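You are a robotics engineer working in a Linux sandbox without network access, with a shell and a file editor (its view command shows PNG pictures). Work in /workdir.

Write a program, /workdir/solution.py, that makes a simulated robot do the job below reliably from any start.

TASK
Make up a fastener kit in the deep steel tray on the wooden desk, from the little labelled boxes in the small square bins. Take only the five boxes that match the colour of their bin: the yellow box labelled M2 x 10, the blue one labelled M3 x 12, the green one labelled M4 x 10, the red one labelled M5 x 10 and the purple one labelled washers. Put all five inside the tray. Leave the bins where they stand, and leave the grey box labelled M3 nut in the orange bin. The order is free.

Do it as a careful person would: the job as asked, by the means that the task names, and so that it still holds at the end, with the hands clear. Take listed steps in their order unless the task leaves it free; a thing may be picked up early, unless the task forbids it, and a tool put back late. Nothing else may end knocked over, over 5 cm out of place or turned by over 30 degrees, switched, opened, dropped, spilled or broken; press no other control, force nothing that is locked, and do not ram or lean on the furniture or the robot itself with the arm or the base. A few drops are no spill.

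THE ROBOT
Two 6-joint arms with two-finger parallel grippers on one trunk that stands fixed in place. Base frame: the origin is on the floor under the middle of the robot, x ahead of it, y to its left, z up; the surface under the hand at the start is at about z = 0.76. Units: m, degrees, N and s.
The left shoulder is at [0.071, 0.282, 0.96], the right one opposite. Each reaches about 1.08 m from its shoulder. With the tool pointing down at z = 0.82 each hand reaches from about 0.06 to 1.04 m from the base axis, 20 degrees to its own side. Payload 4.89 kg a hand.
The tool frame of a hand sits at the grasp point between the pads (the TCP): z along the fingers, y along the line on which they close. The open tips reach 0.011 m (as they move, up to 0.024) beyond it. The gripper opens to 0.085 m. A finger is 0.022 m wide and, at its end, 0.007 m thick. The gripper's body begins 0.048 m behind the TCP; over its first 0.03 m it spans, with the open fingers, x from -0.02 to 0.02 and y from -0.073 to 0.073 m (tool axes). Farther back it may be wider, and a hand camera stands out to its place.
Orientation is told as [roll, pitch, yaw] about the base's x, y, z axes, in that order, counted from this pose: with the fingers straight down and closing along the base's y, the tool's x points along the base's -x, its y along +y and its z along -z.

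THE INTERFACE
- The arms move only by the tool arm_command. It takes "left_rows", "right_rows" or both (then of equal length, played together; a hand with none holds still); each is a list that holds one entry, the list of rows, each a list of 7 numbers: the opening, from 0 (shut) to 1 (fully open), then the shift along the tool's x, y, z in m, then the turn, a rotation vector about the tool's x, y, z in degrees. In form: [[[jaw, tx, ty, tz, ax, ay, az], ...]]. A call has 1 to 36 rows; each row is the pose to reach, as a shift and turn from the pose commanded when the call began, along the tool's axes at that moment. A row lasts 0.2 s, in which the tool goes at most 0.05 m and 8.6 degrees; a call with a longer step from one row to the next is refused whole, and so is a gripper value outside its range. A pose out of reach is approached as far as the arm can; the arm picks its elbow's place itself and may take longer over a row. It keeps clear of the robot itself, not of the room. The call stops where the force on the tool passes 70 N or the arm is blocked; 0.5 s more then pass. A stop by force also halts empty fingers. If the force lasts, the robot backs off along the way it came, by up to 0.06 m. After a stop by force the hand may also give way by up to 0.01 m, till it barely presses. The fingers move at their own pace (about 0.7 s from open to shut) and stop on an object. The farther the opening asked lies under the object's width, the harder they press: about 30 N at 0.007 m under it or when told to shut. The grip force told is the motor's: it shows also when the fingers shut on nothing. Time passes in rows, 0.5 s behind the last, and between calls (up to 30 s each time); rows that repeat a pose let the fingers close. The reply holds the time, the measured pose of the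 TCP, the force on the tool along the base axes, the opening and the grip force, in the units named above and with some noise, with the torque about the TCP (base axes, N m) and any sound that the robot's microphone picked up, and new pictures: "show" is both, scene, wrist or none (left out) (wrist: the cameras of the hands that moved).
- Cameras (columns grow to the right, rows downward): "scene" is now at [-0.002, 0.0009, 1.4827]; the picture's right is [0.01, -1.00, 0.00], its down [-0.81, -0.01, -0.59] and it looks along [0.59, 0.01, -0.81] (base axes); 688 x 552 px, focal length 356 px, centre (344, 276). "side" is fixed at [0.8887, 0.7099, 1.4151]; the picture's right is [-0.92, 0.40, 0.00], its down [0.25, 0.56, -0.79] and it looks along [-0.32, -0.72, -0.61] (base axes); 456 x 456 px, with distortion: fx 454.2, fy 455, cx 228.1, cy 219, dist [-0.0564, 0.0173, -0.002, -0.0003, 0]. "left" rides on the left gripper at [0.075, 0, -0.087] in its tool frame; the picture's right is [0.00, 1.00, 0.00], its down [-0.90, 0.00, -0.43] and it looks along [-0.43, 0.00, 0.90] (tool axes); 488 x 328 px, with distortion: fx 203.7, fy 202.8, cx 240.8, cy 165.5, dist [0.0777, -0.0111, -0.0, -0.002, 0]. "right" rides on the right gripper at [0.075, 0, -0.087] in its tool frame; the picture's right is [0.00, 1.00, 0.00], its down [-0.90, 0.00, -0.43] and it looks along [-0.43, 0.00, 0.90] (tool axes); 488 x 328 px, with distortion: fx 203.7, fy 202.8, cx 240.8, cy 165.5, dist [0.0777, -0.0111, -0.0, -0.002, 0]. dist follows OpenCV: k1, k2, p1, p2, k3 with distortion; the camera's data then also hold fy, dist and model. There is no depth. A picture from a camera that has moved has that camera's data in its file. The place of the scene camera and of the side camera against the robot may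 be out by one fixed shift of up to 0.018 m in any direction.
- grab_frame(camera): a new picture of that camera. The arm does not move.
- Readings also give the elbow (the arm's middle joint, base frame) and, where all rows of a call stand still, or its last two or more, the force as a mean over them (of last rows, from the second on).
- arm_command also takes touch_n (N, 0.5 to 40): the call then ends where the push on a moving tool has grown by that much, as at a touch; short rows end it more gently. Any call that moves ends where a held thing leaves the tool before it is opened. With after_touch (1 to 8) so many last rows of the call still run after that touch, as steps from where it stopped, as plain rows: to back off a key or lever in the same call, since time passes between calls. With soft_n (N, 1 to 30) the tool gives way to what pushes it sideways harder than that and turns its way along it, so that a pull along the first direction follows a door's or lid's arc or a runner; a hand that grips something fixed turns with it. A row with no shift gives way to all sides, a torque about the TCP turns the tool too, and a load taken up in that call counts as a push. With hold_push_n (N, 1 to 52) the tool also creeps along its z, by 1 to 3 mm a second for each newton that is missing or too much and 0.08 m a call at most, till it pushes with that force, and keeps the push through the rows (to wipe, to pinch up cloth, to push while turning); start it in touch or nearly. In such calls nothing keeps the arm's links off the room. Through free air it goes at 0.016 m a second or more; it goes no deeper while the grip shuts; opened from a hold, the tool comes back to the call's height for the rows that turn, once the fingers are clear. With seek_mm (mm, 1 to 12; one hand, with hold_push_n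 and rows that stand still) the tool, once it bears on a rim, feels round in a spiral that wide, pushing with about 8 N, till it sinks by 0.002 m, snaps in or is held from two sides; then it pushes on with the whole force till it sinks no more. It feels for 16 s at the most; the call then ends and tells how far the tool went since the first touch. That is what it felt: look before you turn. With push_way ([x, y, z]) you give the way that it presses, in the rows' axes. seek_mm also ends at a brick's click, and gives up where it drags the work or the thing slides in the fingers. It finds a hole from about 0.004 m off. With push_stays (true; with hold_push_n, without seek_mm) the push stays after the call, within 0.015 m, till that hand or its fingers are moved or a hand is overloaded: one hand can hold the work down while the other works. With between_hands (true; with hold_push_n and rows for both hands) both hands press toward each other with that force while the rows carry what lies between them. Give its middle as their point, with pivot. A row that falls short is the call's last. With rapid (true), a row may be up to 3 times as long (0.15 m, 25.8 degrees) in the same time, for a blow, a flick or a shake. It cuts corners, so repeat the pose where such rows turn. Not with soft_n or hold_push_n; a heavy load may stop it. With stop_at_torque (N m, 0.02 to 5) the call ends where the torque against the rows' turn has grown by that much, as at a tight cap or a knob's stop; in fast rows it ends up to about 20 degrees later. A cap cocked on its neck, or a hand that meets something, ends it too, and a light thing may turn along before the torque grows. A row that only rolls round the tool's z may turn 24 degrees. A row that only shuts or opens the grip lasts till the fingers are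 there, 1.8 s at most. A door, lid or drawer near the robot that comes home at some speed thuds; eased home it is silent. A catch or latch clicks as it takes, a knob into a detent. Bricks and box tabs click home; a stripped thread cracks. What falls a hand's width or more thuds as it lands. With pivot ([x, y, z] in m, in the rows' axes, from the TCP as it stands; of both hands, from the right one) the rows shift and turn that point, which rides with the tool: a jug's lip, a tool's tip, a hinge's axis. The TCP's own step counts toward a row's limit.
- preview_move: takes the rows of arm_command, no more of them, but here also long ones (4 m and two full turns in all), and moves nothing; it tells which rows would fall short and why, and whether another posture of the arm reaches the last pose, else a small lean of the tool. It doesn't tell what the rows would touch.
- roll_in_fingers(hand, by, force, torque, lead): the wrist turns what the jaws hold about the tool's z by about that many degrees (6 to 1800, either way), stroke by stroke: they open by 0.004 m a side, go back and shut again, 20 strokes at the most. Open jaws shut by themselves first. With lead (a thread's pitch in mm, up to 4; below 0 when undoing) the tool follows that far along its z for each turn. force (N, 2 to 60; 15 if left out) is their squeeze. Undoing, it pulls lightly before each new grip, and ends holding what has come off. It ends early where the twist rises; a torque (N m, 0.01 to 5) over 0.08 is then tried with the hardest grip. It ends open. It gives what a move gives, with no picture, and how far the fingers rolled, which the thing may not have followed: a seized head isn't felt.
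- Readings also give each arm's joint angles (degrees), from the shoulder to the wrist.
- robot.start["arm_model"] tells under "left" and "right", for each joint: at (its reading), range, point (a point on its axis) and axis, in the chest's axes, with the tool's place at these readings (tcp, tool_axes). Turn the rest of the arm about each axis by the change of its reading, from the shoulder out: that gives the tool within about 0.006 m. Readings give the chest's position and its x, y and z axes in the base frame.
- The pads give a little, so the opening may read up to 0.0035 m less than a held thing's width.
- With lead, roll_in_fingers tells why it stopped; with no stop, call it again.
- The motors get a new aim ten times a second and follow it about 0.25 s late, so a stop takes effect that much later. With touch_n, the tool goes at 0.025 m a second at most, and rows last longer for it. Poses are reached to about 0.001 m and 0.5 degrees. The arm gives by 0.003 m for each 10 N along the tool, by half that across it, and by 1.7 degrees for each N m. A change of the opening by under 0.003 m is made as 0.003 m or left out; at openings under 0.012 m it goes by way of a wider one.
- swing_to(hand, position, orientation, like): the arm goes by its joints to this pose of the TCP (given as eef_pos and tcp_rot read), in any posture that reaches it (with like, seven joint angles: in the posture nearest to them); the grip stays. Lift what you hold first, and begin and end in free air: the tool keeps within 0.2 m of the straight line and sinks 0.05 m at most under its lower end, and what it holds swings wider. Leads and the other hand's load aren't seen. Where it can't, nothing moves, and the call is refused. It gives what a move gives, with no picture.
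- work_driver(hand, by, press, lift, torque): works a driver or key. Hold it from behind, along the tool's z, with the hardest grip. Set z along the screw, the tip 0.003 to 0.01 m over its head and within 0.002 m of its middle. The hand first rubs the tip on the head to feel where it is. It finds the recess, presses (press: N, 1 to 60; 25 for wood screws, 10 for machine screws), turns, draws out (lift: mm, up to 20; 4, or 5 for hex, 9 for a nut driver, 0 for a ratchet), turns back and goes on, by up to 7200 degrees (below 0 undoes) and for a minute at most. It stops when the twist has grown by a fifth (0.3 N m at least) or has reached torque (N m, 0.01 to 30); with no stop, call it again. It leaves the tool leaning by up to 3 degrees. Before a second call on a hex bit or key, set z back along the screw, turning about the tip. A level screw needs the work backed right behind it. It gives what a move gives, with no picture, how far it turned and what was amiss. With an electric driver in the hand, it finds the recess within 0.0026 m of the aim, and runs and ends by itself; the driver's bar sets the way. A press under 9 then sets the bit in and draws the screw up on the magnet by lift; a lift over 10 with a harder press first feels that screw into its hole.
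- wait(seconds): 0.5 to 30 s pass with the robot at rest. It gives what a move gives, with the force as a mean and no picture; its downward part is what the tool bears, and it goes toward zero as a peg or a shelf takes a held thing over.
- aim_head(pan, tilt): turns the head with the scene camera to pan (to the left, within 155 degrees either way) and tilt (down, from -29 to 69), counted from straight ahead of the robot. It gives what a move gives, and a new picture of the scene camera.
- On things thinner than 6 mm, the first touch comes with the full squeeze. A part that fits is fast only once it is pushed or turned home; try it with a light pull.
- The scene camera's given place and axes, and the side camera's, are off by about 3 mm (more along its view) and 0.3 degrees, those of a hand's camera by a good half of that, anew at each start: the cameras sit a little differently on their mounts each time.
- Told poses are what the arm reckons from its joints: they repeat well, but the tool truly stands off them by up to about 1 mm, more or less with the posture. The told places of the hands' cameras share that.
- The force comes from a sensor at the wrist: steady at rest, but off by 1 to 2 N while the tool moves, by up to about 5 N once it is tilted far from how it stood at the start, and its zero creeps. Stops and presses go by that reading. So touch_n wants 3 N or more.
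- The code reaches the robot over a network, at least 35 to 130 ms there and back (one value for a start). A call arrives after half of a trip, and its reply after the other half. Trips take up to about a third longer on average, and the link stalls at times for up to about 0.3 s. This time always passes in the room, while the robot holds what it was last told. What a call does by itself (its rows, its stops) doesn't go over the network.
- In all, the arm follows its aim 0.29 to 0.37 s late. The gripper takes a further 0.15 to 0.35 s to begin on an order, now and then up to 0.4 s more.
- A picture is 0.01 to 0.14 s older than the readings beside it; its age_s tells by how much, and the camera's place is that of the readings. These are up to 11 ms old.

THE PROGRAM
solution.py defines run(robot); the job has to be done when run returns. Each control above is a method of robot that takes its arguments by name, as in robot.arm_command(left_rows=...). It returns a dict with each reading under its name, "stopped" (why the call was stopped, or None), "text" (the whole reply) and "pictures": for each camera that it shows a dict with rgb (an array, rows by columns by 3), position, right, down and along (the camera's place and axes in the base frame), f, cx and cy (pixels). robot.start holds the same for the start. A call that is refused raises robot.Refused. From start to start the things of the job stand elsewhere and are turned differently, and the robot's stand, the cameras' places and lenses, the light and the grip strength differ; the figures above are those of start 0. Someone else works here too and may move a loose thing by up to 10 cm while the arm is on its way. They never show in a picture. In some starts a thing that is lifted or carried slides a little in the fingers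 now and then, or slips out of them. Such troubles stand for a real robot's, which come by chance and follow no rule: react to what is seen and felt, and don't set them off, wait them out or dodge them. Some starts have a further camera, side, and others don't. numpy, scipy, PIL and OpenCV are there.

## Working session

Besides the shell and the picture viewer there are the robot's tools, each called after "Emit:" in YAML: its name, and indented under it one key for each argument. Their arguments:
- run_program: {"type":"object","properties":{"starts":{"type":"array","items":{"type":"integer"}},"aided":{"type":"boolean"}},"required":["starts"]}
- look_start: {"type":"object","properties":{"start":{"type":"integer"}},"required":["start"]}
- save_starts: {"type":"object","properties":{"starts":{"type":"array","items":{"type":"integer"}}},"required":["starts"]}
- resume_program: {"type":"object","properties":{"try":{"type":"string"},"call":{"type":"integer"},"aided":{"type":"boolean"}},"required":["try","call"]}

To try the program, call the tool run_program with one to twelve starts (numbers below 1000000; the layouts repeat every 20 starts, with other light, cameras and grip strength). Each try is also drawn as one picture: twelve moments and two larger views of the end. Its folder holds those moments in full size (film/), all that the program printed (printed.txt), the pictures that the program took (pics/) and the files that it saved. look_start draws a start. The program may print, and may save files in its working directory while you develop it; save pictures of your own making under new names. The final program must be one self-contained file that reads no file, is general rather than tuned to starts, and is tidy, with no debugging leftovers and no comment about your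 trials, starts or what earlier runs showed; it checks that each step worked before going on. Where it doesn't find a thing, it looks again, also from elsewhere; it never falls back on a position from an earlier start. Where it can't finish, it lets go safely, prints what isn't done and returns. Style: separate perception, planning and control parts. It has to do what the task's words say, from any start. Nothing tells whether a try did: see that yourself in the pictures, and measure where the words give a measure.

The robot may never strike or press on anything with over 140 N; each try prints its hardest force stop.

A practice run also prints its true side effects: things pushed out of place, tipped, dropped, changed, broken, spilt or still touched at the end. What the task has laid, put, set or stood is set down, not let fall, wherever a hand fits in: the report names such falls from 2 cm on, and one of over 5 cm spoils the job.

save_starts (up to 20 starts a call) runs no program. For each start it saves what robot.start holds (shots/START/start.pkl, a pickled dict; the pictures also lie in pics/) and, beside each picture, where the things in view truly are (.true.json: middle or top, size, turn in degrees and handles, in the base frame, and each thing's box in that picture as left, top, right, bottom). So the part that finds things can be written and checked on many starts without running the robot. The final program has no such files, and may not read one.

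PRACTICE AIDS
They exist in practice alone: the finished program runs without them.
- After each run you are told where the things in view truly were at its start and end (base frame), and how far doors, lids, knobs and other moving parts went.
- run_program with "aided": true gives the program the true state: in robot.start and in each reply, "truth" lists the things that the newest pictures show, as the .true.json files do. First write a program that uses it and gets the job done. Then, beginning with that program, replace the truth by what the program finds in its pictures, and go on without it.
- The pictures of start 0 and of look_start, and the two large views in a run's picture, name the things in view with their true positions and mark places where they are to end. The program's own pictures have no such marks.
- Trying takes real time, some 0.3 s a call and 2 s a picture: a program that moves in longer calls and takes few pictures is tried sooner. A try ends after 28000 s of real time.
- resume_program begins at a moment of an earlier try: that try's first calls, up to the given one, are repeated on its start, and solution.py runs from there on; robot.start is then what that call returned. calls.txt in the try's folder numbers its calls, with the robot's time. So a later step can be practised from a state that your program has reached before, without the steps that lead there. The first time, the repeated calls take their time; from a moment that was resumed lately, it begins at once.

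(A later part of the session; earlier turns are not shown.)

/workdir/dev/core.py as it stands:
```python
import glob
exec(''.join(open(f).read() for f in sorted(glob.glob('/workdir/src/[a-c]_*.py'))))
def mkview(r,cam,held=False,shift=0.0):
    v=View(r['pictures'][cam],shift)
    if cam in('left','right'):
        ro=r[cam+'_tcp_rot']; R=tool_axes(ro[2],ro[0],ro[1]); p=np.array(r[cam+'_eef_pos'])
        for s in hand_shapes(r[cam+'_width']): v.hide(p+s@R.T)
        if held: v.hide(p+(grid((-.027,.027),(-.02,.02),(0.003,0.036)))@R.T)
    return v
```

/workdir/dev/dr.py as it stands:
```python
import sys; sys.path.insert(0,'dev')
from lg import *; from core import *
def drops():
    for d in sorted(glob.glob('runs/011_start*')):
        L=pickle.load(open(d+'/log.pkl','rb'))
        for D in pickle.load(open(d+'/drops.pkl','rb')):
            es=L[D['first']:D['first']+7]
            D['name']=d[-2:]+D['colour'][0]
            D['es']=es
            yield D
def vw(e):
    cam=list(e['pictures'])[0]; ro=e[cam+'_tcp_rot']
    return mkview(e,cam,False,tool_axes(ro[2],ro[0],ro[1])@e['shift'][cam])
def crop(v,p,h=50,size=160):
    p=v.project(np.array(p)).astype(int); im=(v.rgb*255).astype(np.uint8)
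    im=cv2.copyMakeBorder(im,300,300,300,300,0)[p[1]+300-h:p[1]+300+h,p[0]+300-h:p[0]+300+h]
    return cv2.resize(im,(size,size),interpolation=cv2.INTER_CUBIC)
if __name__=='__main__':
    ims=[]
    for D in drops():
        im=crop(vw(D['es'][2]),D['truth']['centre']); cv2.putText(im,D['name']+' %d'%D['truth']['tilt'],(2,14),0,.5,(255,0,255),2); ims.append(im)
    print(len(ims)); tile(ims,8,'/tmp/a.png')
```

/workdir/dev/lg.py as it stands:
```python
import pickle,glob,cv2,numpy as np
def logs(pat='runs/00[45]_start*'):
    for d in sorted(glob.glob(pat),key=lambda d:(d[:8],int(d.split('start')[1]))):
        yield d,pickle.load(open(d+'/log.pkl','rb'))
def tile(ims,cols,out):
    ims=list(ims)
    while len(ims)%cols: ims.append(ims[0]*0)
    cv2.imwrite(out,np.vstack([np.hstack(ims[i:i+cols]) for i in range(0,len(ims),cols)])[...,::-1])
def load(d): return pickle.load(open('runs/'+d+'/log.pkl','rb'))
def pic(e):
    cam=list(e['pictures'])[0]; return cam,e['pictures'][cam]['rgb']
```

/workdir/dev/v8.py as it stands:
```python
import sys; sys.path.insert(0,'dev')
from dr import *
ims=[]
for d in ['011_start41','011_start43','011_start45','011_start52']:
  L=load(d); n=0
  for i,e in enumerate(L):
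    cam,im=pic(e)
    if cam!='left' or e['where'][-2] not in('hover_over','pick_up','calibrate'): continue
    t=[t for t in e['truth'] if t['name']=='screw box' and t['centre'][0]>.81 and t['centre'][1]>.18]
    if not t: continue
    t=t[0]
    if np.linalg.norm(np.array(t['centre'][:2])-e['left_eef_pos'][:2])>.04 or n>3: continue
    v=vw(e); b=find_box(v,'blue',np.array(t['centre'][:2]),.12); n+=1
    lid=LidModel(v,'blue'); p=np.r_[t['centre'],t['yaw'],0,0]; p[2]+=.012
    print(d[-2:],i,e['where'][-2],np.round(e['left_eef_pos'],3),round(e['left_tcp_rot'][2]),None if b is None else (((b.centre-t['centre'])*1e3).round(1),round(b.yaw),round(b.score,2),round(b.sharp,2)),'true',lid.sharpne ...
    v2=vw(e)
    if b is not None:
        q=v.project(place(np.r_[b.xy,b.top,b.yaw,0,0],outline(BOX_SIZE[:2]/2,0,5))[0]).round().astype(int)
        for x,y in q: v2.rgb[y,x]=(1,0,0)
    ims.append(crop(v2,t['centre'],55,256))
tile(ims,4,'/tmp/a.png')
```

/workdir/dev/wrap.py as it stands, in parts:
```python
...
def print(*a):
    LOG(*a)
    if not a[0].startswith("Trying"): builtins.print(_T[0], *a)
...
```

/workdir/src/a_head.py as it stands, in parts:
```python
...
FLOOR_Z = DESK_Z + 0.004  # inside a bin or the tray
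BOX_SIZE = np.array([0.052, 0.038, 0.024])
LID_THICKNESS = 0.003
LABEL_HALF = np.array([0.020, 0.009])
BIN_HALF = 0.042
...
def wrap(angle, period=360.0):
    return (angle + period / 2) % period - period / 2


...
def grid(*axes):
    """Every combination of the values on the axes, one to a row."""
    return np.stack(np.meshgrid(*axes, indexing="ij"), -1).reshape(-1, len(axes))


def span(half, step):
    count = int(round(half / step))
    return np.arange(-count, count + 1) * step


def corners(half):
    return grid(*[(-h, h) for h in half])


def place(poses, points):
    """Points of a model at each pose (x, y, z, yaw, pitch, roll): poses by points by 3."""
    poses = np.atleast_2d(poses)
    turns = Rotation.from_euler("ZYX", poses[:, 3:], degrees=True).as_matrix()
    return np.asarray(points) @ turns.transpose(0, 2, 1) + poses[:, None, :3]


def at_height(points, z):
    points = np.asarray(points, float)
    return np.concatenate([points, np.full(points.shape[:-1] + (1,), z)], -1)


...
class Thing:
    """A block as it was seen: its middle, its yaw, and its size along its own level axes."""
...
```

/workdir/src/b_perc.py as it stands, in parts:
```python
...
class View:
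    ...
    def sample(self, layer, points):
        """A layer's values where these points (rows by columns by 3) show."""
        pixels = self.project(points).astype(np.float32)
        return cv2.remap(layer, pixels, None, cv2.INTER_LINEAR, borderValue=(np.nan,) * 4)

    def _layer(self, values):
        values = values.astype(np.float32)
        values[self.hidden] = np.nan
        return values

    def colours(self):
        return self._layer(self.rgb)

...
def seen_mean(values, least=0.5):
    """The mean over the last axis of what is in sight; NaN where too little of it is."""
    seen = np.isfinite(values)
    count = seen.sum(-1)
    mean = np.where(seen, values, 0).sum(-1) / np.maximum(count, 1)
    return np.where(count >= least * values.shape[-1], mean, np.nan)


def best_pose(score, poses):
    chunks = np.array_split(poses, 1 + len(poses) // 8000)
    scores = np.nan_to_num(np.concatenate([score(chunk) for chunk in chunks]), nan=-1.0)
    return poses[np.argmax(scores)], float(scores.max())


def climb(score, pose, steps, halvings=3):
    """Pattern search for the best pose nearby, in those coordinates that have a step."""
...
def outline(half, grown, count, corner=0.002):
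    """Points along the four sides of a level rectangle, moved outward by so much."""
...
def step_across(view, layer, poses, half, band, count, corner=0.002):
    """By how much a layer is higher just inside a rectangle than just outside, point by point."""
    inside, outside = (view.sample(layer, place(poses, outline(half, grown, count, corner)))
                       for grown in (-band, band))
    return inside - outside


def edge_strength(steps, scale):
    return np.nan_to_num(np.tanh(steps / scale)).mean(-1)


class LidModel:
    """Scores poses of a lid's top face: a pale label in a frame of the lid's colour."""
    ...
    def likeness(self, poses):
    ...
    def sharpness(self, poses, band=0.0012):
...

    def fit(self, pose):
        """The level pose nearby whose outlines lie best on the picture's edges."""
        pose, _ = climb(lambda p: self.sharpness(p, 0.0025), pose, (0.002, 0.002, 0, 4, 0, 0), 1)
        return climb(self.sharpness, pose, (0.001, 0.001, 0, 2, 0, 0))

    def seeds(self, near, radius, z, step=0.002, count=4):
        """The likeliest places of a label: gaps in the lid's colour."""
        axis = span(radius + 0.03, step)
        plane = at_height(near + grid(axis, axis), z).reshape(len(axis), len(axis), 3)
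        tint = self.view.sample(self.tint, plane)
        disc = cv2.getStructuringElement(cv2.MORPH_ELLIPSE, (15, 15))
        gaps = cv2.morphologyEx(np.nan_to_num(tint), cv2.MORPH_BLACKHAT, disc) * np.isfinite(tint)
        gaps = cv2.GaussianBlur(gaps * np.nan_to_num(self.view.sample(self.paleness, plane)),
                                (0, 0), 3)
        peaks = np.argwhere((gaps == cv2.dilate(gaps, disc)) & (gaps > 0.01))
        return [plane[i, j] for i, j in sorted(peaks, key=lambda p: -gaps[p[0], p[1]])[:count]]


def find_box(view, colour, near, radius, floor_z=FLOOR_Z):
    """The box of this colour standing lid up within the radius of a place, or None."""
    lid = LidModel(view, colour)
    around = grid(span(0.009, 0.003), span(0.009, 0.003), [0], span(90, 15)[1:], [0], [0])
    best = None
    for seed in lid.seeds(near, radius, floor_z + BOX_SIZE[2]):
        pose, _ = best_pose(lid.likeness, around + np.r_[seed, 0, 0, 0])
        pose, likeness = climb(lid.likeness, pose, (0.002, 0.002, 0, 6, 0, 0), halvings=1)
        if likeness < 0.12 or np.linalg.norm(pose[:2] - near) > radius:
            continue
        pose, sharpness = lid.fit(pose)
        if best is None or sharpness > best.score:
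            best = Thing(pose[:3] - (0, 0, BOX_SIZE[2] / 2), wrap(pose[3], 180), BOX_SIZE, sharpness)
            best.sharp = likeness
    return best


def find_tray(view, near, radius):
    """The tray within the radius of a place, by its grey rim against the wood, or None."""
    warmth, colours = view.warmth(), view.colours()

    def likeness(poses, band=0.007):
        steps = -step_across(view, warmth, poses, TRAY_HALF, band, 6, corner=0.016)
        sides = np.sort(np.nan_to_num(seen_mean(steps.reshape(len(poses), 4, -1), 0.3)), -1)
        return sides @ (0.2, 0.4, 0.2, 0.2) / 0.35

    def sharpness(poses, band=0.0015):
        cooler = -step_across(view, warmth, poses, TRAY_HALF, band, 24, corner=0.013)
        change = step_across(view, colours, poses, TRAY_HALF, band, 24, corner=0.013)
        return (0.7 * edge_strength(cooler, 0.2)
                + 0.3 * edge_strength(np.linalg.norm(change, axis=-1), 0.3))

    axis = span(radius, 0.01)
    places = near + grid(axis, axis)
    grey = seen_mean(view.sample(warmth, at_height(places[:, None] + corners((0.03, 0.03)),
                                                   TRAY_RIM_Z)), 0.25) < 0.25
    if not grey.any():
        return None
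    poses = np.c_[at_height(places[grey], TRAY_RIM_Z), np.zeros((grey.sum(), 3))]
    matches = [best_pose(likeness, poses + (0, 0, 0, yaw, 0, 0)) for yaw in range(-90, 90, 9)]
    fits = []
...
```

View /tmp/a.png

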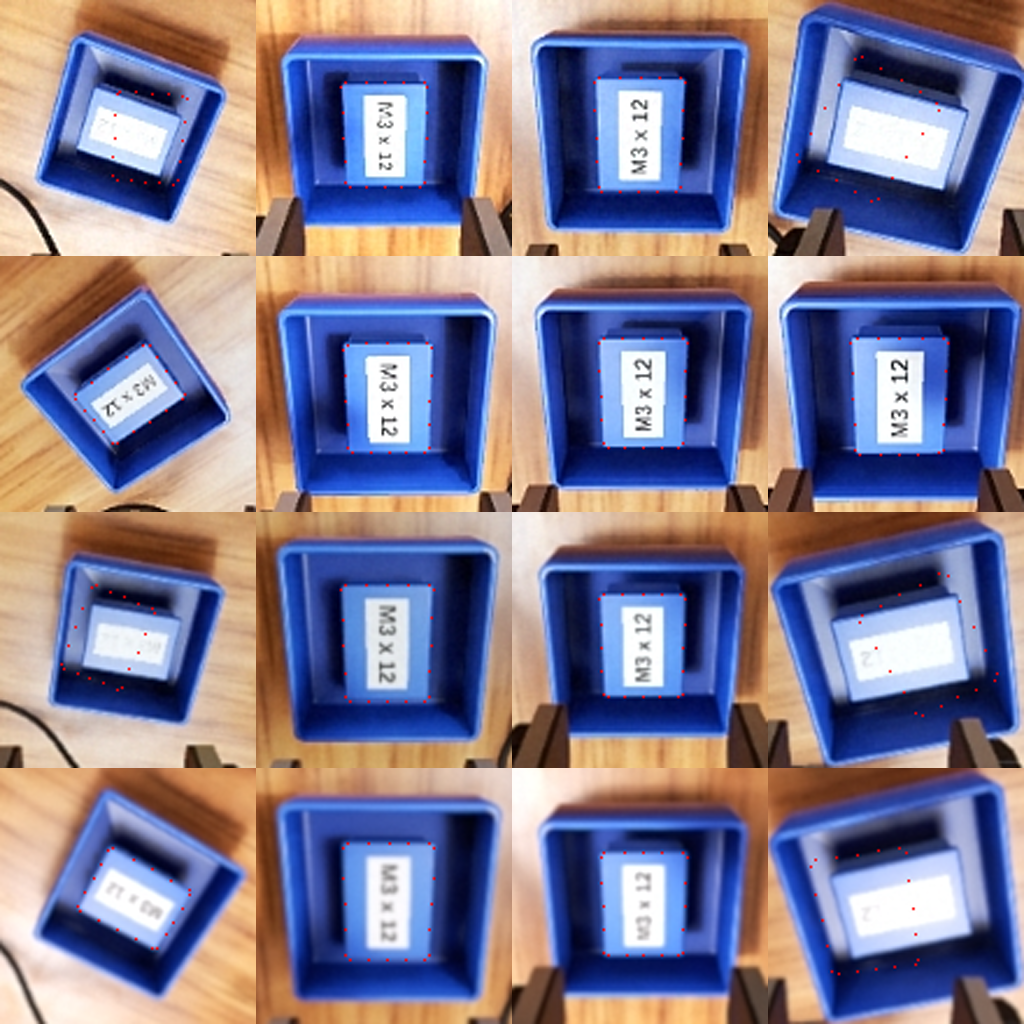

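```bash
cd /workdir && python - <<'E'
s=open('src/b_perc.py').read()
a=s.index("def find_box("); b=s.index("def find_tray(")
new='''def find_box(view, colour, near, radius, floor_z=FLOOR_Z):
    """The box of this colour standing lid up within the radius of a place, or None."""
    lid = LidModel(view, colour)

    def rough(poses):
        return lid.likeness(poses) + lid.sharpness(poses, 0.0025)

    around = grid(span(0.009, 0.003), span(0.009, 0.003), [0], span(90, 10)[1:], [0], [0])
    best = None
    for seed in lid.seeds(near, radius, floor_z + BOX_SIZE[2]):
        pose, _ = best_pose(rough, around + np.r_[seed, 0, 0, 0])
        pose, _ = climb(rough, pose, (0.002, 0.002, 0, 4, 0, 0), halvings=1)
        if not lid.likeness(pose[None])[0] > 0.12 or np.linalg.norm(pose[:2] - near) > radius:
            continue
        pose, score = climb(lid.sharpness, pose, (0.001, 0.001, 0, 2, 0, 0))
        if best is None or score > best.score:
            best = Thing(pose[:3] - (0, 0, BOX_SIZE[2] / 2), wrap(pose[3], 180), BOX_SIZE, score)
            best.sharp = lid.likeness(pose[None])[0]
    return best


class BoxModel:
    """Scores poses of a whole box against several views. Its stance is the face it lies on."""

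    def __init__(self, lids, stance):
        self.lids = lids
        self.turn = Rotation.from_euler("xy", STANCES[stance], degrees=True).as_matrix()
        self.size = np.abs(self.turn) @ BOX_SIZE
        body = (BOX_SIZE - (0.002, 0.002, LID_THICKNESS)) / 2
        self.faces = [self._face(BOX_SIZE / 2, 0.0, 2, 1)]
        self.faces += [self._face(body, -LID_THICKNESS / 2, axis, sign)
                       for axis, sign in ((2, -1), (0, 1), (0, -1), (1, 1), (1, -1))]
        self.top_face = max(self.faces, key=lambda face: face.axes[2, 2])
        strip = at_height(outline(BOX_SIZE[:2] / 2, -0.0003, 6)[:, :2],
                          (BOX_SIZE[2] - LID_THICKNESS) / 2)
        self.strip = strip @ self.turn.T

    def _face(self, block_half, block_z, axis, sign):
        order = [a for a in range(3) if a != axis] + [axis]
        axes = np.eye(3)[order] * [[1], [1], [sign]]
        middle = axes[2] * block_half[axis] + (0, 0, block_z)
        return Face(self.turn @ middle, axes @ self.turn.T, block_half[order[:2]],
                    is_lid=(axis, sign) == (2, 1))

    @staticmethod
    def _face_score(lid, face, poses, band, count):
        def values(layer, points):
            return lid.view.sample(layer, place(poses, face.middle + points @ face.axes))

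        def step(layer, half):
            return (values(layer, outline(half, -band, count, 0.004))
                    - values(layer, outline(half, band, count, 0.004)))

        if face.is_lid:
            rim = np.linalg.norm(step(lid.colours, face.half), axis=-1)
            return (0.3 * edge_strength(step(lid.paleness, LABEL_HALF), 0.3)
                    + 0.3 * edge_strength(-step(lid.tint, LABEL_HALF), 0.3)
                    + 0.4 * edge_strength(rim, 0.3))
        rim = np.linalg.norm(step(lid.colours, face.half), axis=-1)
        inside = values(lid.colours, at_height(grid(*[(-h, 0, h) for h in face.half - 0.0035]), 0))
        mean = seen_mean(inside.transpose(0, 2, 1))
        uneven = seen_mean(np.linalg.norm(inside - mean[:, None], axis=-1))
        saturation = 1 - mean.min(-1) / (mean.max(-1) + 0.02)
        plain = np.clip((0.6 - saturation) / 0.35, 0, 1) / (1 + (uneven / P['u']) ** 2)
        return edge_strength(rim, P['e']) * (P['b'] + (1 - P['b']) * np.nan_to_num(plain))

    def top_score(self, poses):
        """A quick and forgiving score, from the upper face alone."""
        return np.mean([self._face_score(lid, self.top_face, poses, 0.003, 3)
                        for lid in self.lids], axis=0)

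    def score(self, poses, band=0.001):
        total = 0.0
        for lid in self.lids:
            weights, scores = [], []
            for face in self.faces:
                middle, out = np.moveaxis(place(poses, [face.middle, face.middle + face.axes[2]]), 1, 0)
                to_camera = lid.view.origin - middle
                facing = ((out - middle) * to_camera).sum(-1) / np.linalg.norm(to_camera, axis=-1)
                if facing.max() > 0:
                    weights.append(np.maximum(facing, 0) * face.half.prod())
                    scores.append(self._face_score(lid, face, poses, band, 6))
            strip = lid.view.sample(lid.tint, place(poses, self.strip))
            total += ((1 - P['s']) * np.average(scores, axis=0, weights=weights)
                      + P['s'] * edge_strength(strip, 0.3))
        return total / len(self.lids)

    def as_thing(self, pose, score):
        turn = Rotation.from_euler("ZYX", pose[3:], degrees=True).as_matrix()
        tilt = np.degrees(np.arccos(min(turn[2, 2], 1.0)))
        return Thing(pose[:3], wrap(pose[3], 180), self.size, score, tilt, self.faces[0] is self.top_face)


P = dict(u=0.12, e=0.25, b=0.2, s=0.15)
STANCES = {"foot": (0, 0), "lid": (180, 0), "side": (90, 0), "end": (0, 90)}


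@dataclass
class Face:
    middle: np.ndarray
    axes: np.ndarray
    half: np.ndarray
    is_lid: bool


def find_fallen_box(views, colour, near, radius, step=0.004):
    """The likeliest boxes in any pose, the best first."""
    lids = [LidModel(view, colour) for view in views]
    places = near + grid(span(radius, step), span(radius, step))
    seeds = []
    for stance, rise in itertools.product(STANCES, (0.0, 0.012, 0.024)):
        model = BoxModel(lids, stance)
        z = FLOOR_Z + rise + model.size[2] / 2
        pale = np.mean([np.nan_to_num(seen_mean(lid.view.sample(lid.paleness, at_height(places[:, None] + corners((0.005, 0.005)), z + model.size[2] / 2)))) for lid in lids], axis=0)
        spots = places[pale >= np.quantile(pale, 0.6)]
        poses = np.c_[at_height(spots, z), np.zeros((len(spots), 3))]
        yaws = range(-90, 90, 12) if stance in ("foot", "lid") else range(-180, 180, 12)
        for yaw in yaws:
            pose, score = best_pose(model.top_score, poses + (0, 0, 0, yaw, 0, 0))
            pose, score = pose, score + model.score(pose[None], 0.0025)[0]
            seeds.append((score, stance, model, pose))
    seeds.sort(key=lambda seed: -seed[0])
    fits = []
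    tried = []
    for score, stance, model, pose in seeds:
        if sum(s == stance for s, _ in tried) >= 3 or any(s == stance and np.linalg.norm(p[:3] - pose[:3]) < 0.015 and abs(wrap(p[3] - pose[3])) < 30 for s, p in tried):
            continue
        tried.append((stance, pose))
        pose, score = climb(lambda p: model.score(p, 0.0025), pose, (0.002, 0.002, 0.004, 5, 0, 0), 1)
        fits.append((model.score(pose[None])[0], model, pose))
    fits.sort(key=lambda fit: -fit[0])
    boxes = []
    for _, model, pose in fits[:4]:
        pose, _ = climb(lambda p: model.score(p, 0.002), pose, (0.002, 0.002, 0.003, 4, 8, 8), 1)
        boxes.append(model.as_thing(*climb(model.score, pose, (0.0006, 0.0006, 0.001, 1.5, 3, 3), 1)))
    return sorted(boxes, key=lambda box: -box.score)


'''
s=s[:a]+new+s[b:]
a=s.index("    def fit(self"); b=s.index("    def seeds(")
s=s[:a]+s[b:]
open('src/b_perc.py','w').write(s)
E
cat > dev/e7.py <<'E'
import sys,time; sys.path.insert(0,'dev')
from dr import *
import core
from multiprocessing import Pool
cv2.setNumThreads(1)
idx=eval(sys.argv[1]); 
def job(D):
    rng=np.random.default_rng(1); t=D['truth']; t0=time.time()
    B=find_fallen_box([vw(D['es'][i]) for i in idx],D['colour'],np.array(t['centre'][:2])+rng.uniform(-.01,.01,2),.03)
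    b=B[0]; oth=[x.score for x in B[1:] if x.size[2]!=b.size[2] or np.linalg.norm(x.centre-b.centre)>.004]
    return '%s t%3d h%2.0f| h%2.0f %s t%2.0f e%-13s s%.2f next%.2f %.0fs'%(D['name'],t['tilt'],np.diff(t['foot_top_z'])[0]*1e3,b.size[2]*1e3,'U' if b.lid_up else ' ',b.tilt,((b.centre-t['centre'])*1e3).round().astype(int).tolist(),b.score,max(oth+[0]),time.time()-t0)
with Pool(2) as p: print('\n'.join(p.map(job,list(drops()))))
E
export OMP_NUM_THREADS=1; python dev/v8.py | cut -c1-120 | grep hover; time python dev/e7.py '[3,4,5]'
```

```text
41 1 hover_over [0.818 0.296 0.96 ] 19 (array([-0.1, -0.5,  0. ]), 89, 0.61, np.float64(0.24)) true [0.58] [0.24]
41 6 hover_over [0.82  0.3   0.879] 15 (array([-0.4, -1.1,  0. ]), 89, 0.65, np.float64(0.22)) true [0.58] [0.23]
43 35 hover_over [0.872 0.259 0.959] -36 (array([ 1.4, -0.9,  0. ]), 90, 0.71, np.float64(0.3)) true [0.5] [0.3]
43 40 hover_over [0.872 0.238 0.88 ] 90 (array([-1. ,  0.8,  0. ]), -90, 0.93, np.float64(0.49)) true [0.83] [0.47]
45 1 hover_over [0.812 0.222 0.96 ] 10 (array([-2.1, -0.1,  0. ]), 90, 0.58, np.float64(0.23)) true [0.37] [0.22]
45 6 hover_over [0.818 0.226 0.88 ] -12 (array([-0.6,  0.5,  0. ]), -88, 0.64, np.float64(0.24)) true [0.64] [0.23]
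52 38 hover_over [0.839 0.172 0.96 ] 28 (array([-1.5,  0.5,  0. ]), -90, 0.69, np.float64(0.29)) true [0.59] [0.3]
52 43 hover_over [0.818 0.177 0.88 ] -13 (array([-0.4,  0.3,  0. ]), 90, 0.57, np.float64(0.18)) true [0.56] [0.17]
40g t180 h24| h24   t11 e[1, -1, -2]   s0.66 next0.48 5s
40r t 13 h33| h24 U t 8 e[0, 0, 0]     s0.81 next0.40 5s
40p t 87 h39| h52   t 2 e[-11, 20, 21] s0.39 next0.37 6s
41y t180 h24| h24   t 5 e[1, 1, -3]    s0.67 next0.50 5s
41r t180 h24| h24   t 6 e[0, 1, -2]    s0.66 next0.63 5s
41g t180 h24| h24   t 1 e[0, 1, -3]    s0.76 next0.55 6s
41p t 87 h39| h38   t10 e[1, 0, -1]    s0.83 next0.83 6s
42r t  0 h24| h38   t 7 e[7, -12, -70] s0.35 next0.33 6s
42y t 47 h44| h24 U t15 e[11, -6, 5]   s0.30 next0.30 6s
42b t  0 h24| h24 U t 2 e[0, 0, 0]     s0.74 next0.42 5s
43g t180 h24| h24   t 8 e[0, 0, -2]    s0.77 next0.65 5s
43r t  0 h24| h24 U t 2 e[0, 0, -1]    s0.90 next0.36 5s
44g t  0 h24| h24 U t 2 e[0, -1, -1]   s0.82 next0.32 5s
45y t 87 h39| h38   t 4 e[-1, 2, -3]   s0.78 next0.66 6s
45p t180 h24| h38   t 8 e[-3, -7, -7]  s0.60 next0.59 6s
45g t180 h24| h24   t 4 e[0, -1, -4]   s0.59 next0.45 5s
45r t 87 h39| h38   t 7 e[-1, -2, -3]  s0.69 next0.53 6s
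46r t  0 h24| h24 U t 3 e[1, 0, -1]    s0.85 next0.84 7s
47y t180 h24| h24   t 6 e[39, -25, -22] s0.35 next0.24 6s
47r t 87 h39| h38   t 6 e[1, 0, -3]    s0.87 next0.74 6s
47g t 87 h53| h52   t 4 e[0, 0, -2]    s0.68 next0.42 6s
47p t  0 h24| h24 U t 2 e[1, 0, 0]     s0.87 next0.32 5s
48p t 87 h39| h38   t10 e[1, 2, -2]    s0.59 next0.45 6s
48g t 87 h39| h38   t 5 e[0, 1, -1]    s0.75 next0.56 7s
48r t  0 h24| h24 U t 1 e[1, 0, 0]     s0.90 next0.36 5s
48y t 87 h53| h52   t 4 e[0, 0, -2]    s0.67 next0.27 6s
49g t 87 h39| h38   t 6 e[0, -1, -1]   s0.82 next0.56 6s
50g t180 h24| h24   t 4 e[0, 0, -1]    s0.70 next0.62 5s
50r t  0 h24| h24 U t 2 e[0, 0, 0]     s0.89 next0.44 6s
50p t  0 h24| h24 U t 5 e[-1, -1, 0]   s0.76 next0.75 7s
50y t180 h24| h24   t 3 e[0, 1, -3]    s0.81 next0.58 6s
52g t180 h24| h24   t 3 e[1, -2, -3]   s0.69 next0.50 6s
52r t  0 h24| h24 U t 2 e[1, -2, 0]    s0.84 next0.55 5s
52p t 87 h39| h38   t 4 e[0, -2, -2]   s0.82 next0.73 5s
52y t 87 h53| h52   t 9 e[2, 1, -1]    s0.70 next0.30 6s
real	1m51.568s
user	3m18.600s
sys	0m0.329s
```

```bash
cd /workdir && cat > dev/v9.py <<'E'
import sys; sys.path.insert(0,'dev')
from dr import *
ims=[]
for D in drops():
    if D['name'] in sys.argv[1:]:
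        for i in (0,2,3,4,5,6): ims.append(crop(vw(D['es'][i]),D['truth']['centre'],45,200))
tile(ims,6,'/tmp/a.png')
E
python dev/v9.py 40p 42y 45p 47y 41r; cat > /tmp/sz.py <<'E'
import sys; sys.path.insert(0,'dev')
from dr import *
for D in drops():
    t=D['truth']
    if t['tilt']!=180 or D['name']=='47y': continue
    vs=[vw(D['es'][i]) for i in (3,4,5)]; cols=[v.colours() for v in vs]
    def sc(P):
        out=[]
        for p in P:
            pose=np.r_[p[:4],0,0]
            out.append(np.mean([np.nan_to_num(np.linalg.norm(step_across(v,c,pose,p[4:6],.0006,8,.006),axis=-1)).mean() for v,c in zip(vs,cols)]))
        return np.array(out)
    p=np.r_[t['centre'],t['yaw'],.0245,.0175]; p[2]+=.012
    for _ in range(2):
        p,s=climb(sc,p,(.0005,.0005,0,1,0,0),1); p,s=climb(sc,p,(0,0,.001,0,.0005,.0005),1)
    print(D['name'],((p[:3]-t['centre'])*1e3).round(1),(p[4:]*2e3).round(1),round(s,2))
E
python /tmp/sz.py
```

```text
40g [ 0.5 -1.3 10. ] [49. 36.] 0.58
41y [-0.5  0.5 10.5] [49. 35.] 0.73
41r [ 0.   1.  11.5] [49. 35.] 0.69
41g [-0.5  0.8 10.5] [49.  35.5] 0.62
43g [-0.2  0.  10. ] [49.  35.5] 0.73
45p [ 0.2 -0.8 10.5] [49.5 35.5] 0.59
45g [ 0.2 -0.5 10. ] [49.  35.5] 0.4
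50g [-1.   0.8 11.5] [49.  35.5] 0.68
50y [-0.2  0.3 10. ] [50.  35.5] 0.46
52g [ 0.5 -1.5  9.5] [49.  35.5] 0.53
```

View /tmp/a.png

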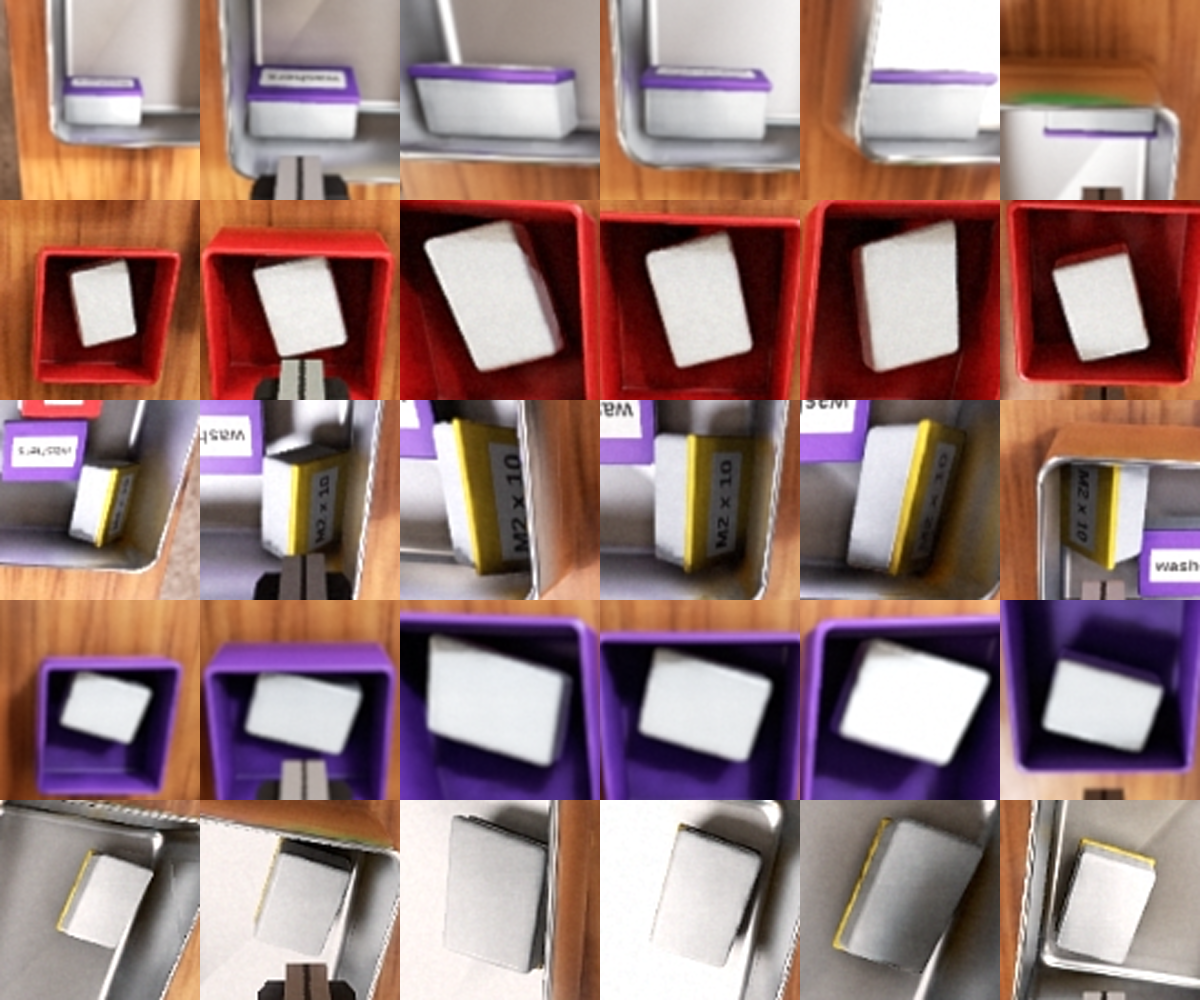

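```bash
cd /workdir && python - <<'E'
s=open('src/b_perc.py').read()
a=s.index("class BoxModel:"); b=s.index("def find_tray(")
new='''P = dict(u=0.12, e=0.2, b=0.2, s=0.2, t=0.002, g=0.5)
STANCES = {"foot": (0, 0), "lid": (180, 0), "side": (90, 0), "end": (0, 90)}


@dataclass
class Face:
    middle: np.ndarray
    axes: np.ndarray  # two along the face and one out of it, as rows
    half: np.ndarray
    is_lid: bool


class BoxModel:
    """Scores poses of a whole box against several views. Its stance is the face it lies on."""

    def __init__(self, lids, stance):
        self.lids = lids
        self.stance = stance
        self.turn = Rotation.from_euler("xy", STANCES[stance], degrees=True).as_matrix()
        self.size = (np.abs(self.turn) @ BOX_SIZE).round(4)
        self.faces = [self._face(BOX_SIZE / 2, 0.0, 2, 1)]
        self.faces += [self._face(BODY_SIZE / 2, -LID_THICKNESS / 2, axis, sign)
                       for axis, sign in ((2, -1), (0, 1), (0, -1), (1, 1), (1, -1))]
        self.top_face = max(self.faces, key=lambda face: face.axes[2, 2])
        edge = outline(BOX_SIZE[:2] / 2, -0.0003, 4, corner=0.005)
        self.lid_edge = (edge + (0, 0, (BOX_SIZE[2] - LID_THICKNESS) / 2)) @ self.turn.T

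    def _face(self, block_half, block_z, axis, sign):
        order = [a for a in range(3) if a != axis] + [axis]
        axes = np.eye(3)[order] * [[1], [1], [sign]]
        middle = axes[2] * block_half[axis] + (0, 0, block_z)
        return Face(self.turn @ middle, axes @ self.turn.T, block_half[order[:2]],
                    is_lid=(axis, sign) == (2, 1))

    @staticmethod
    def _face_score(lid, face, poses, band, count):
        def values(layer, points):
            return lid.view.sample(layer, place(poses, face.middle + points @ face.axes))

        def step(layer, half):
            return (values(layer, outline(half, -band, count, 0.004))
                    - values(layer, outline(half, band, count, 0.004)))

        rim = edge_strength(np.linalg.norm(step(lid.colours, face.half), axis=-1), P['e'])
        if face.is_lid:
            return (0.3 * edge_strength(step(lid.paleness, LABEL_HALF), 0.3)
                    + 0.3 * edge_strength(-step(lid.tint, LABEL_HALF), 0.3) + 0.4 * rim)
        inside = values(lid.colours, at_height(grid(*[(-h, 0, h) for h in face.half - 0.004]), 0))
        mean = seen_mean(inside.transpose(0, 2, 1))
        uneven = seen_mean(np.linalg.norm(inside - mean[:, None], axis=-1))
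        saturation = 1 - mean.min(-1) / (mean.max(-1) + 0.02)
        plain = np.clip((0.6 - saturation) / 0.35, 0, 1) / (1 + (uneven / P['u']) ** 2)
        return rim * (P['b'] + (1 - P['b']) * np.nan_to_num(plain))

    def _colour_score(self, lid, poses):
        """How much of the lid's colour is along the two best sides of its edge."""
        tint = lid.view.sample(lid.tint, place(poses, self.lid_edge))
        return np.sort(edge_strength(tint.reshape(len(tint), 4, -1), 0.3))[:, 2:].mean(-1)

    def rough_score(self, poses):
        """A quick and forgiving score, without the sides."""
        return np.mean([(1 - P['s']) * self._face_score(lid, self.top_face, poses, 0.003, 3)
                        + P['s'] * self._colour_score(lid, poses) for lid in self.lids], axis=0)

    def score(self, poses, band=0.001):
        total = 0.0
        for lid in self.lids:
            weights, scores = [], []
            for face in self.faces:
                middle, out = place(poses, [face.middle, face.middle + face.axes[2]]).swapaxes(0, 1)
                ray = lid.view.origin - middle
                facing = ((out - middle) * ray).sum(-1) / np.linalg.norm(ray, axis=-1)
                if facing.max() > 0:
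                    weights.append(np.maximum(facing, 0) * face.half.prod())
                    scores.append(self._face_score(lid, face, poses, band, 6))
            total += ((1 - P['s']) * np.average(scores, axis=0, weights=weights)
                      + P['s'] * self._colour_score(lid, poses))
        return total / len(self.lids) - P['t'] * np.minimum(np.linalg.norm(poses[:, 4:], axis=1), 20)

    def seeds(self, places, rises, leans):
        """The few best of the poses at these places, each with its score, unlike each other."""
        found = []
        yaws = range(-90, 90, 12) if self.stance in ("foot", "lid") else range(-180, 180, 12)
        for rise, lean, yaw in itertools.product(rises, leans, yaws):
            turn = np.r_[yaw, lean]
            z = FLOOR_Z + rise - place(np.r_[0, 0, 0, turn], corners(self.size / 2))[0, :, 2].min()
            poses = np.c_[at_height(places, z), np.tile(turn, (len(places), 1))]
            best = np.argsort(-self.rough_score(poses))[:6]
            found.append(best_pose(lambda p: self.score(p, 0.0025), poses[best]))
        unlike = []
        for pose, score in sorted(found, key=lambda seed: -seed[1]):
            if all(np.linalg.norm(pose[:3] - other[:3]) > 0.012
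                   or np.abs(wrap(pose[3:] - other[3:])).max() > 30 for other in unlike):
                unlike.append(pose)
        return unlike[:3]

    def settle(self, pose):
        pose, _ = climb(lambda p: self.score(p, 0.0025), pose, (0.002, 0.002, 0.004, 5, 0, 0), 1)
        return climb(self.score, pose, (0.001, 0.001, 0.002, 2, 0, 0), 0)

    def fit(self, pose):
        pose, _ = climb(lambda p: self.score(p, 0.002), pose, (0.002, 0.002, 0.003, 4, 8, 8), 1)
        pose, score = climb(self.score, pose, (0.0006, 0.0006, 0.001, 1.5, 3, 3), 1)
        tilt = float(np.linalg.norm(pose[4:]))
        return Thing(pose[:3], wrap(pose[3], 180), self.size, score, tilt, self.stance == "foot")


def find_fallen_box(views, colour, near, radius, step=0.004):
    """The likeliest boxes in any pose, the best first."""
    lids = [LidModel(view, colour) for view in views]
    places = near + grid(span(radius, step), span(radius, step))
    level = ((0.0, 0.02), [(0, 0)])
    leaning = ((0.0,), [(0, 40), (0, -40), (40, 0), (-40, 0)])
    perched = ((0.04, 0.066), [(0, 0)])
    boxes = []
    for rises, leans in (level, leaning, perched):
        models = [BoxModel(lids, stance) for stance in STANCES]
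        fits = [(*model.settle(seed), model) for model in models
                for seed in model.seeds(places, rises, leans)]
        boxes += [model.fit(pose) for pose, _, model in sorted(fits, key=lambda fit: -fit[1])[:3]]
        if max(box.score for box in boxes) > P['g']:
            break
    return sorted(boxes, key=lambda box: -box.score)


'''
s=s[:a]+new+s[b:]
open('src/b_perc.py','w').write(s)
s=open('src/a_head.py').read()
s=s.replace("LID_THICKNESS = 0.003\n","BODY_SIZE = np.array([0.049, 0.035, 0.021])  # the pale part under the lid\nLID_THICKNESS = 0.003\n")
open('src/a_head.py','w').write(s)
E
export OMP_NUM_THREADS=1; time python dev/e7.py '[3,4,5]' > /tmp/o1; python dev/e7.py '[2,3,5]' > /tmp/o2; paste <(cut -c1-64 /tmp/o1) <(cut -c15- /tmp/o2)
```

```text
40g t180 h24| h24   t 9 e[1, -1, 0]    s0.77 next0.73 6s	h24   t 8 e[1, -1, -1]   s0.68 next0.00 5s
40r t 13 h33| h24 U t 9 e[0, -1, 0]    s0.85 next0.00 6s	h24 U t 9 e[0, 0, -1]    s0.73 next0.44 5s
40p t 87 h39| h38   t 2 e[1, -2, -5]   s0.48 next0.47 22s	h38   t 0 e[0, -2, -5]   s0.49 next0.44 19s
41y t180 h24| h24   t 1 e[0, 1, -1]    s0.69 next0.50 7s	h24   t 3 e[0, 1, -4]    s0.62 next0.40 6s
41r t180 h24| h24   t 2 e[1, 0, 0]     s0.82 next0.00 5s	h24   t 0 e[0, 0, 0]     s0.73 next0.00 5s
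41g t180 h24| h24   t 2 e[-1, 1, -1]   s0.76 next0.55 6s	h24   t 1 e[0, 1, -3]    s0.70 next0.45 6s
41p t 87 h39| h38   t 4 e[0, 1, 0]     s0.87 next0.00 6s	h38   t 6 e[0, 0, -2]    s0.78 next0.46 5s
42r t  0 h24| h24 U t 0 e[0, 0, 0]     s0.90 next0.52 20s	h24 U t 0 e[0, 0, 0]     s0.73 next0.33 19s
42y t 47 h44| h38   t43 e[0, 0, -1]    s0.42 next0.42 22s	h38   t45 e[-1, 1, 0]    s0.41 next0.41 19s
42b t  0 h24| h24 U t 0 e[0, 0, 0]     s0.79 next0.00 5s	h24 U t 0 e[0, 0, 0]     s0.72 next0.46 5s
43g t180 h24| h24   t10 e[0, -3, -2]   s0.82 next0.68 6s	h24   t 7 e[0, 0, -1]    s0.73 next0.00 5s
43r t  0 h24| h24 U t 0 e[0, 0, 0]     s0.92 next0.00 5s	h24 U t 0 e[0, 0, -1]    s0.83 next0.48 5s
44g t  0 h24| h24 U t 0 e[0, -1, 0]    s0.87 next0.48 5s	h24 U t 0 e[0, -1, 0]    s0.82 next0.49 5s
45y t 87 h39| h38   t 2 e[0, 2, -2]    s0.84 next0.69 6s	h38   t 0 e[0, 1, -2]    s0.75 next0.56 6s
45p t180 h24| h24   t12 e[0, -4, -2]   s0.77 next0.72 6s	h24   t 0 e[1, -2, -2]   s0.72 next0.58 5s
45g t180 h24| h24   t 3 e[1, -1, -3]   s0.63 next0.50 6s	h24   t 3 e[1, -1, -3]   s0.57 next0.32 5s
45r t 87 h39| h38   t 5 e[1, 0, -2]    s0.76 next0.56 6s	h38   t 5 e[0, 0, -2]    s0.71 next0.53 6s
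46r t  0 h24| h24 U t 2 e[1, 0, -1]    s0.89 next0.42 5s	h24 U t 2 e[1, 0, -1]    s0.86 next0.40 5s
47y t180 h24| h24   t 1 e[0, 0, -2]    s0.40 next0.34 19s	h24   t 3 e[0, -1, -2]   s0.40 next0.30 17s
47r t 87 h39| h38   t 3 e[1, 1, -2]    s0.89 next0.71 5s	h38   t 4 e[1, 1, -2]    s0.84 next0.64 5s
47g t 87 h53| h52   t 4 e[0, 1, -2]    s0.73 next0.40 6s	h52   t 5 e[0, 0, -2]    s0.62 next0.37 6s
47p t  0 h24| h24 U t 0 e[1, 0, 1]     s0.90 next0.00 5s	h24 U t 0 e[1, 0, 0]     s0.80 next0.49 5s
48p t 87 h39| h38   t 7 e[1, 1, -1]    s0.72 next0.59 6s	h38   t 4 e[0, 0, -3]    s0.53 next0.46 5s
48g t 87 h39| h38   t 4 e[0, 1, 0]     s0.80 next0.00 6s	h38   t14 e[-3, 0, -1]   s0.67 next0.56 6s
48r t  0 h24| h24 U t 0 e[1, 0, 1]     s0.92 next0.00 4s	h24 U t 0 e[1, 0, 0]     s0.86 next0.47 5s
48y t 87 h53| h52   t 4 e[1, 0, 0]     s0.75 next0.00 6s	h52   t 4 e[0, 0, -2]    s0.64 next0.34 5s
49g t 87 h39| h38   t 5 e[-1, -1, -2]  s0.84 next0.00 6s	h38   t 7 e[0, -1, -1]   s0.75 next0.67 5s
50g t180 h24| h24   t 2 e[0, 0, -1]    s0.84 next0.67 6s	h24   t 0 e[0, 0, -1]    s0.78 next0.61 5s
50r t  0 h24| h24 U t 0 e[0, 0, 0]     s0.92 next0.51 6s	h24 U t 0 e[0, 0, 0]     s0.83 next0.49 5s
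50p t  0 h24| h24 U t 0 e[0, 0, 0]     s0.83 next0.00 6s	h24 U t 0 e[0, 0, 1]     s0.80 next0.36 5s
50y t180 h24| h24   t 2 e[0, 0, -1]    s0.83 next0.71 5s	h24   t 0 e[0, 0, -4]    s0.77 next0.65 4s
52g t180 h24| h24   t 2 e[1, -2, -1]   s0.72 next0.55 6s	h24   t 2 e[1, -2, -1]   s0.66 next0.29 5s
52r t  0 h24| h24 U t 0 e[1, -2, 0]    s0.88 next0.53 6s	h24 U t 0 e[1, -2, 0]    s0.77 next0.45 5s
52p t 87 h39| h38   t 4 e[0, -2, -1]   s0.86 next0.79 6s	h38   t 4 e[0, -2, -2]   s0.74 next0.65 5s
52y t 87 h53| h52   t 6 e[0, 0, -1]    s0.75 next0.36 7s	h52   t 4 e[0, 0, -1]    s0.57 next0.28 6s
real	2m9.670s
user	4m16.516s
sys	0m0.330s
```

```bash
cd /workdir && cat > /tmp/or.py <<'E'
import sys; sys.path.insert(0,'dev')
from dr import *
np.set_printoptions(precision=2,suppress=True)
for d in sorted(glob.glob('runs/01[01]_start*'))[::2]:
    L=pickle.load(open(d+'/log.pkl','rb'))
    for e in L:
        cam=list(e['pictures'])[0]
        t=[t for t in e['truth'] if t['name']=='nut box']
        if cam!='left' or not t or np.linalg.norm(np.array(t[0]['centre'][:2])-e['left_eef_pos'][:2])>.16: continue
        v=vw(e); hsv=v._layer(cv2.cvtColor(v.rgb,cv2.COLOR_RGB2HSV)); c=t[0]['centre']
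        out=[]
        for h,z in((.04,.80),(.033,.78),(.062,.76)):
            x=v.sample(hsv,place(np.r_[c[:2],z,0,0,0],outline((h,h),0,20)))[0]
            out.append(np.nanquantile(x[:,:2],[.15,.5,.85],axis=0).T)
        print(d[-2:],*['h%s s%s'%(o[0].round().astype(int),o[1]) for o in out]); break
E
python /tmp/or.py 2>/dev/null; python - <<'E'
import pickle
L=pickle.load(open('/workdir/runs/011_start44/log.pkl','rb'))
print([k for k in L[5] if k not in('pictures','truth')])
E
```

```text
17 h[27 30 33] s[0.62 0.73 0.87] h[ 7 16 31] s[0.59 0.91 0.99] h[20 24 30] s[0.43 0.54 0.93]
19 h[31 32 34] s[0.63 0.65 0.69] h[10 16 33] s[0.71 0.92 0.98] h[21 26 31] s[0.39 0.5  0.91]
23 h[31 38 39] s[0.46 0.62 0.73] h[11 21 35] s[0.5  0.9  0.96] h[27 33 39] s[0.38 0.47 0.91]
26 h[24 30 32] s[0.68 0.84 0.93] h[ 6 18 47] s[0.46 0.94 0.99] h[20 25 31] s[0.49 0.58 0.96]
28 h[34 37 41] s[0.56 0.61 0.71] h[ 8 18 34] s[0.73 0.94 0.99] h[23 27 33] s[0.43 0.54 0.92]
30 h[22 31 33] s[0.65 0.8  0.95] h[ 7 16 30] s[0.64 0.94 0.99] h[22 25 30] s[0.51 0.57 0.95]
40 h[25 31 34] s[0.56 0.72 0.87] h[ 8 16 33] s[0.51 0.9  0.98] h[23 27 31] s[0.45 0.52 0.93]
42 h[27 30 33] s[0.54 0.65 0.77] h[ 7 18 36] s[0.63 0.93 0.98] h[20 24 29] s[0.43 0.52 0.92]
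44 h[28 33 36] s[0.6  0.6  0.71] h[29 31 34] s[0.85 0.91 0.94] h[27 30 32] s[0.31 0.5  0.53]
46 h[34 35 39] s[0.48 0.51 0.53] h[12 31 35] s[0.73 0.91 1.  ] h[30 31 33] s[0.34 0.45 0.5 ]
48 h[24 26 39] s[0.53 0.8  0.84] h[10 12 34] s[0.83 0.97 0.98] h[25 29 31] s[0.32 0.5  0.54]
50 h[36 38 39] s[0.62 0.62 0.68] h[13 14 31] s[0.92 0.94 1.  ] h[24 31 33] s[0.47 0.58 0.63]
['stopped', 'time_s', 'left_eef_pos', 'left_tcp_rot', 'left_wrist_force', 'left_wrist_torque', 'left_width', 'left_gripper_force', 'left_joint angles', 'left_elbow', 'right_eef_pos', 'right_tcp_rot', 'right_wrist_force', 'right_wrist_torque', 'right_width', 'right_gripper_force', 'right_joint angles', 'right_elbow', "left joints allow a turn about the tool's z of", 'chest position', 'chest axes', 'head pan, tilt', 'taken', 'where', 'shift', 'held']
```

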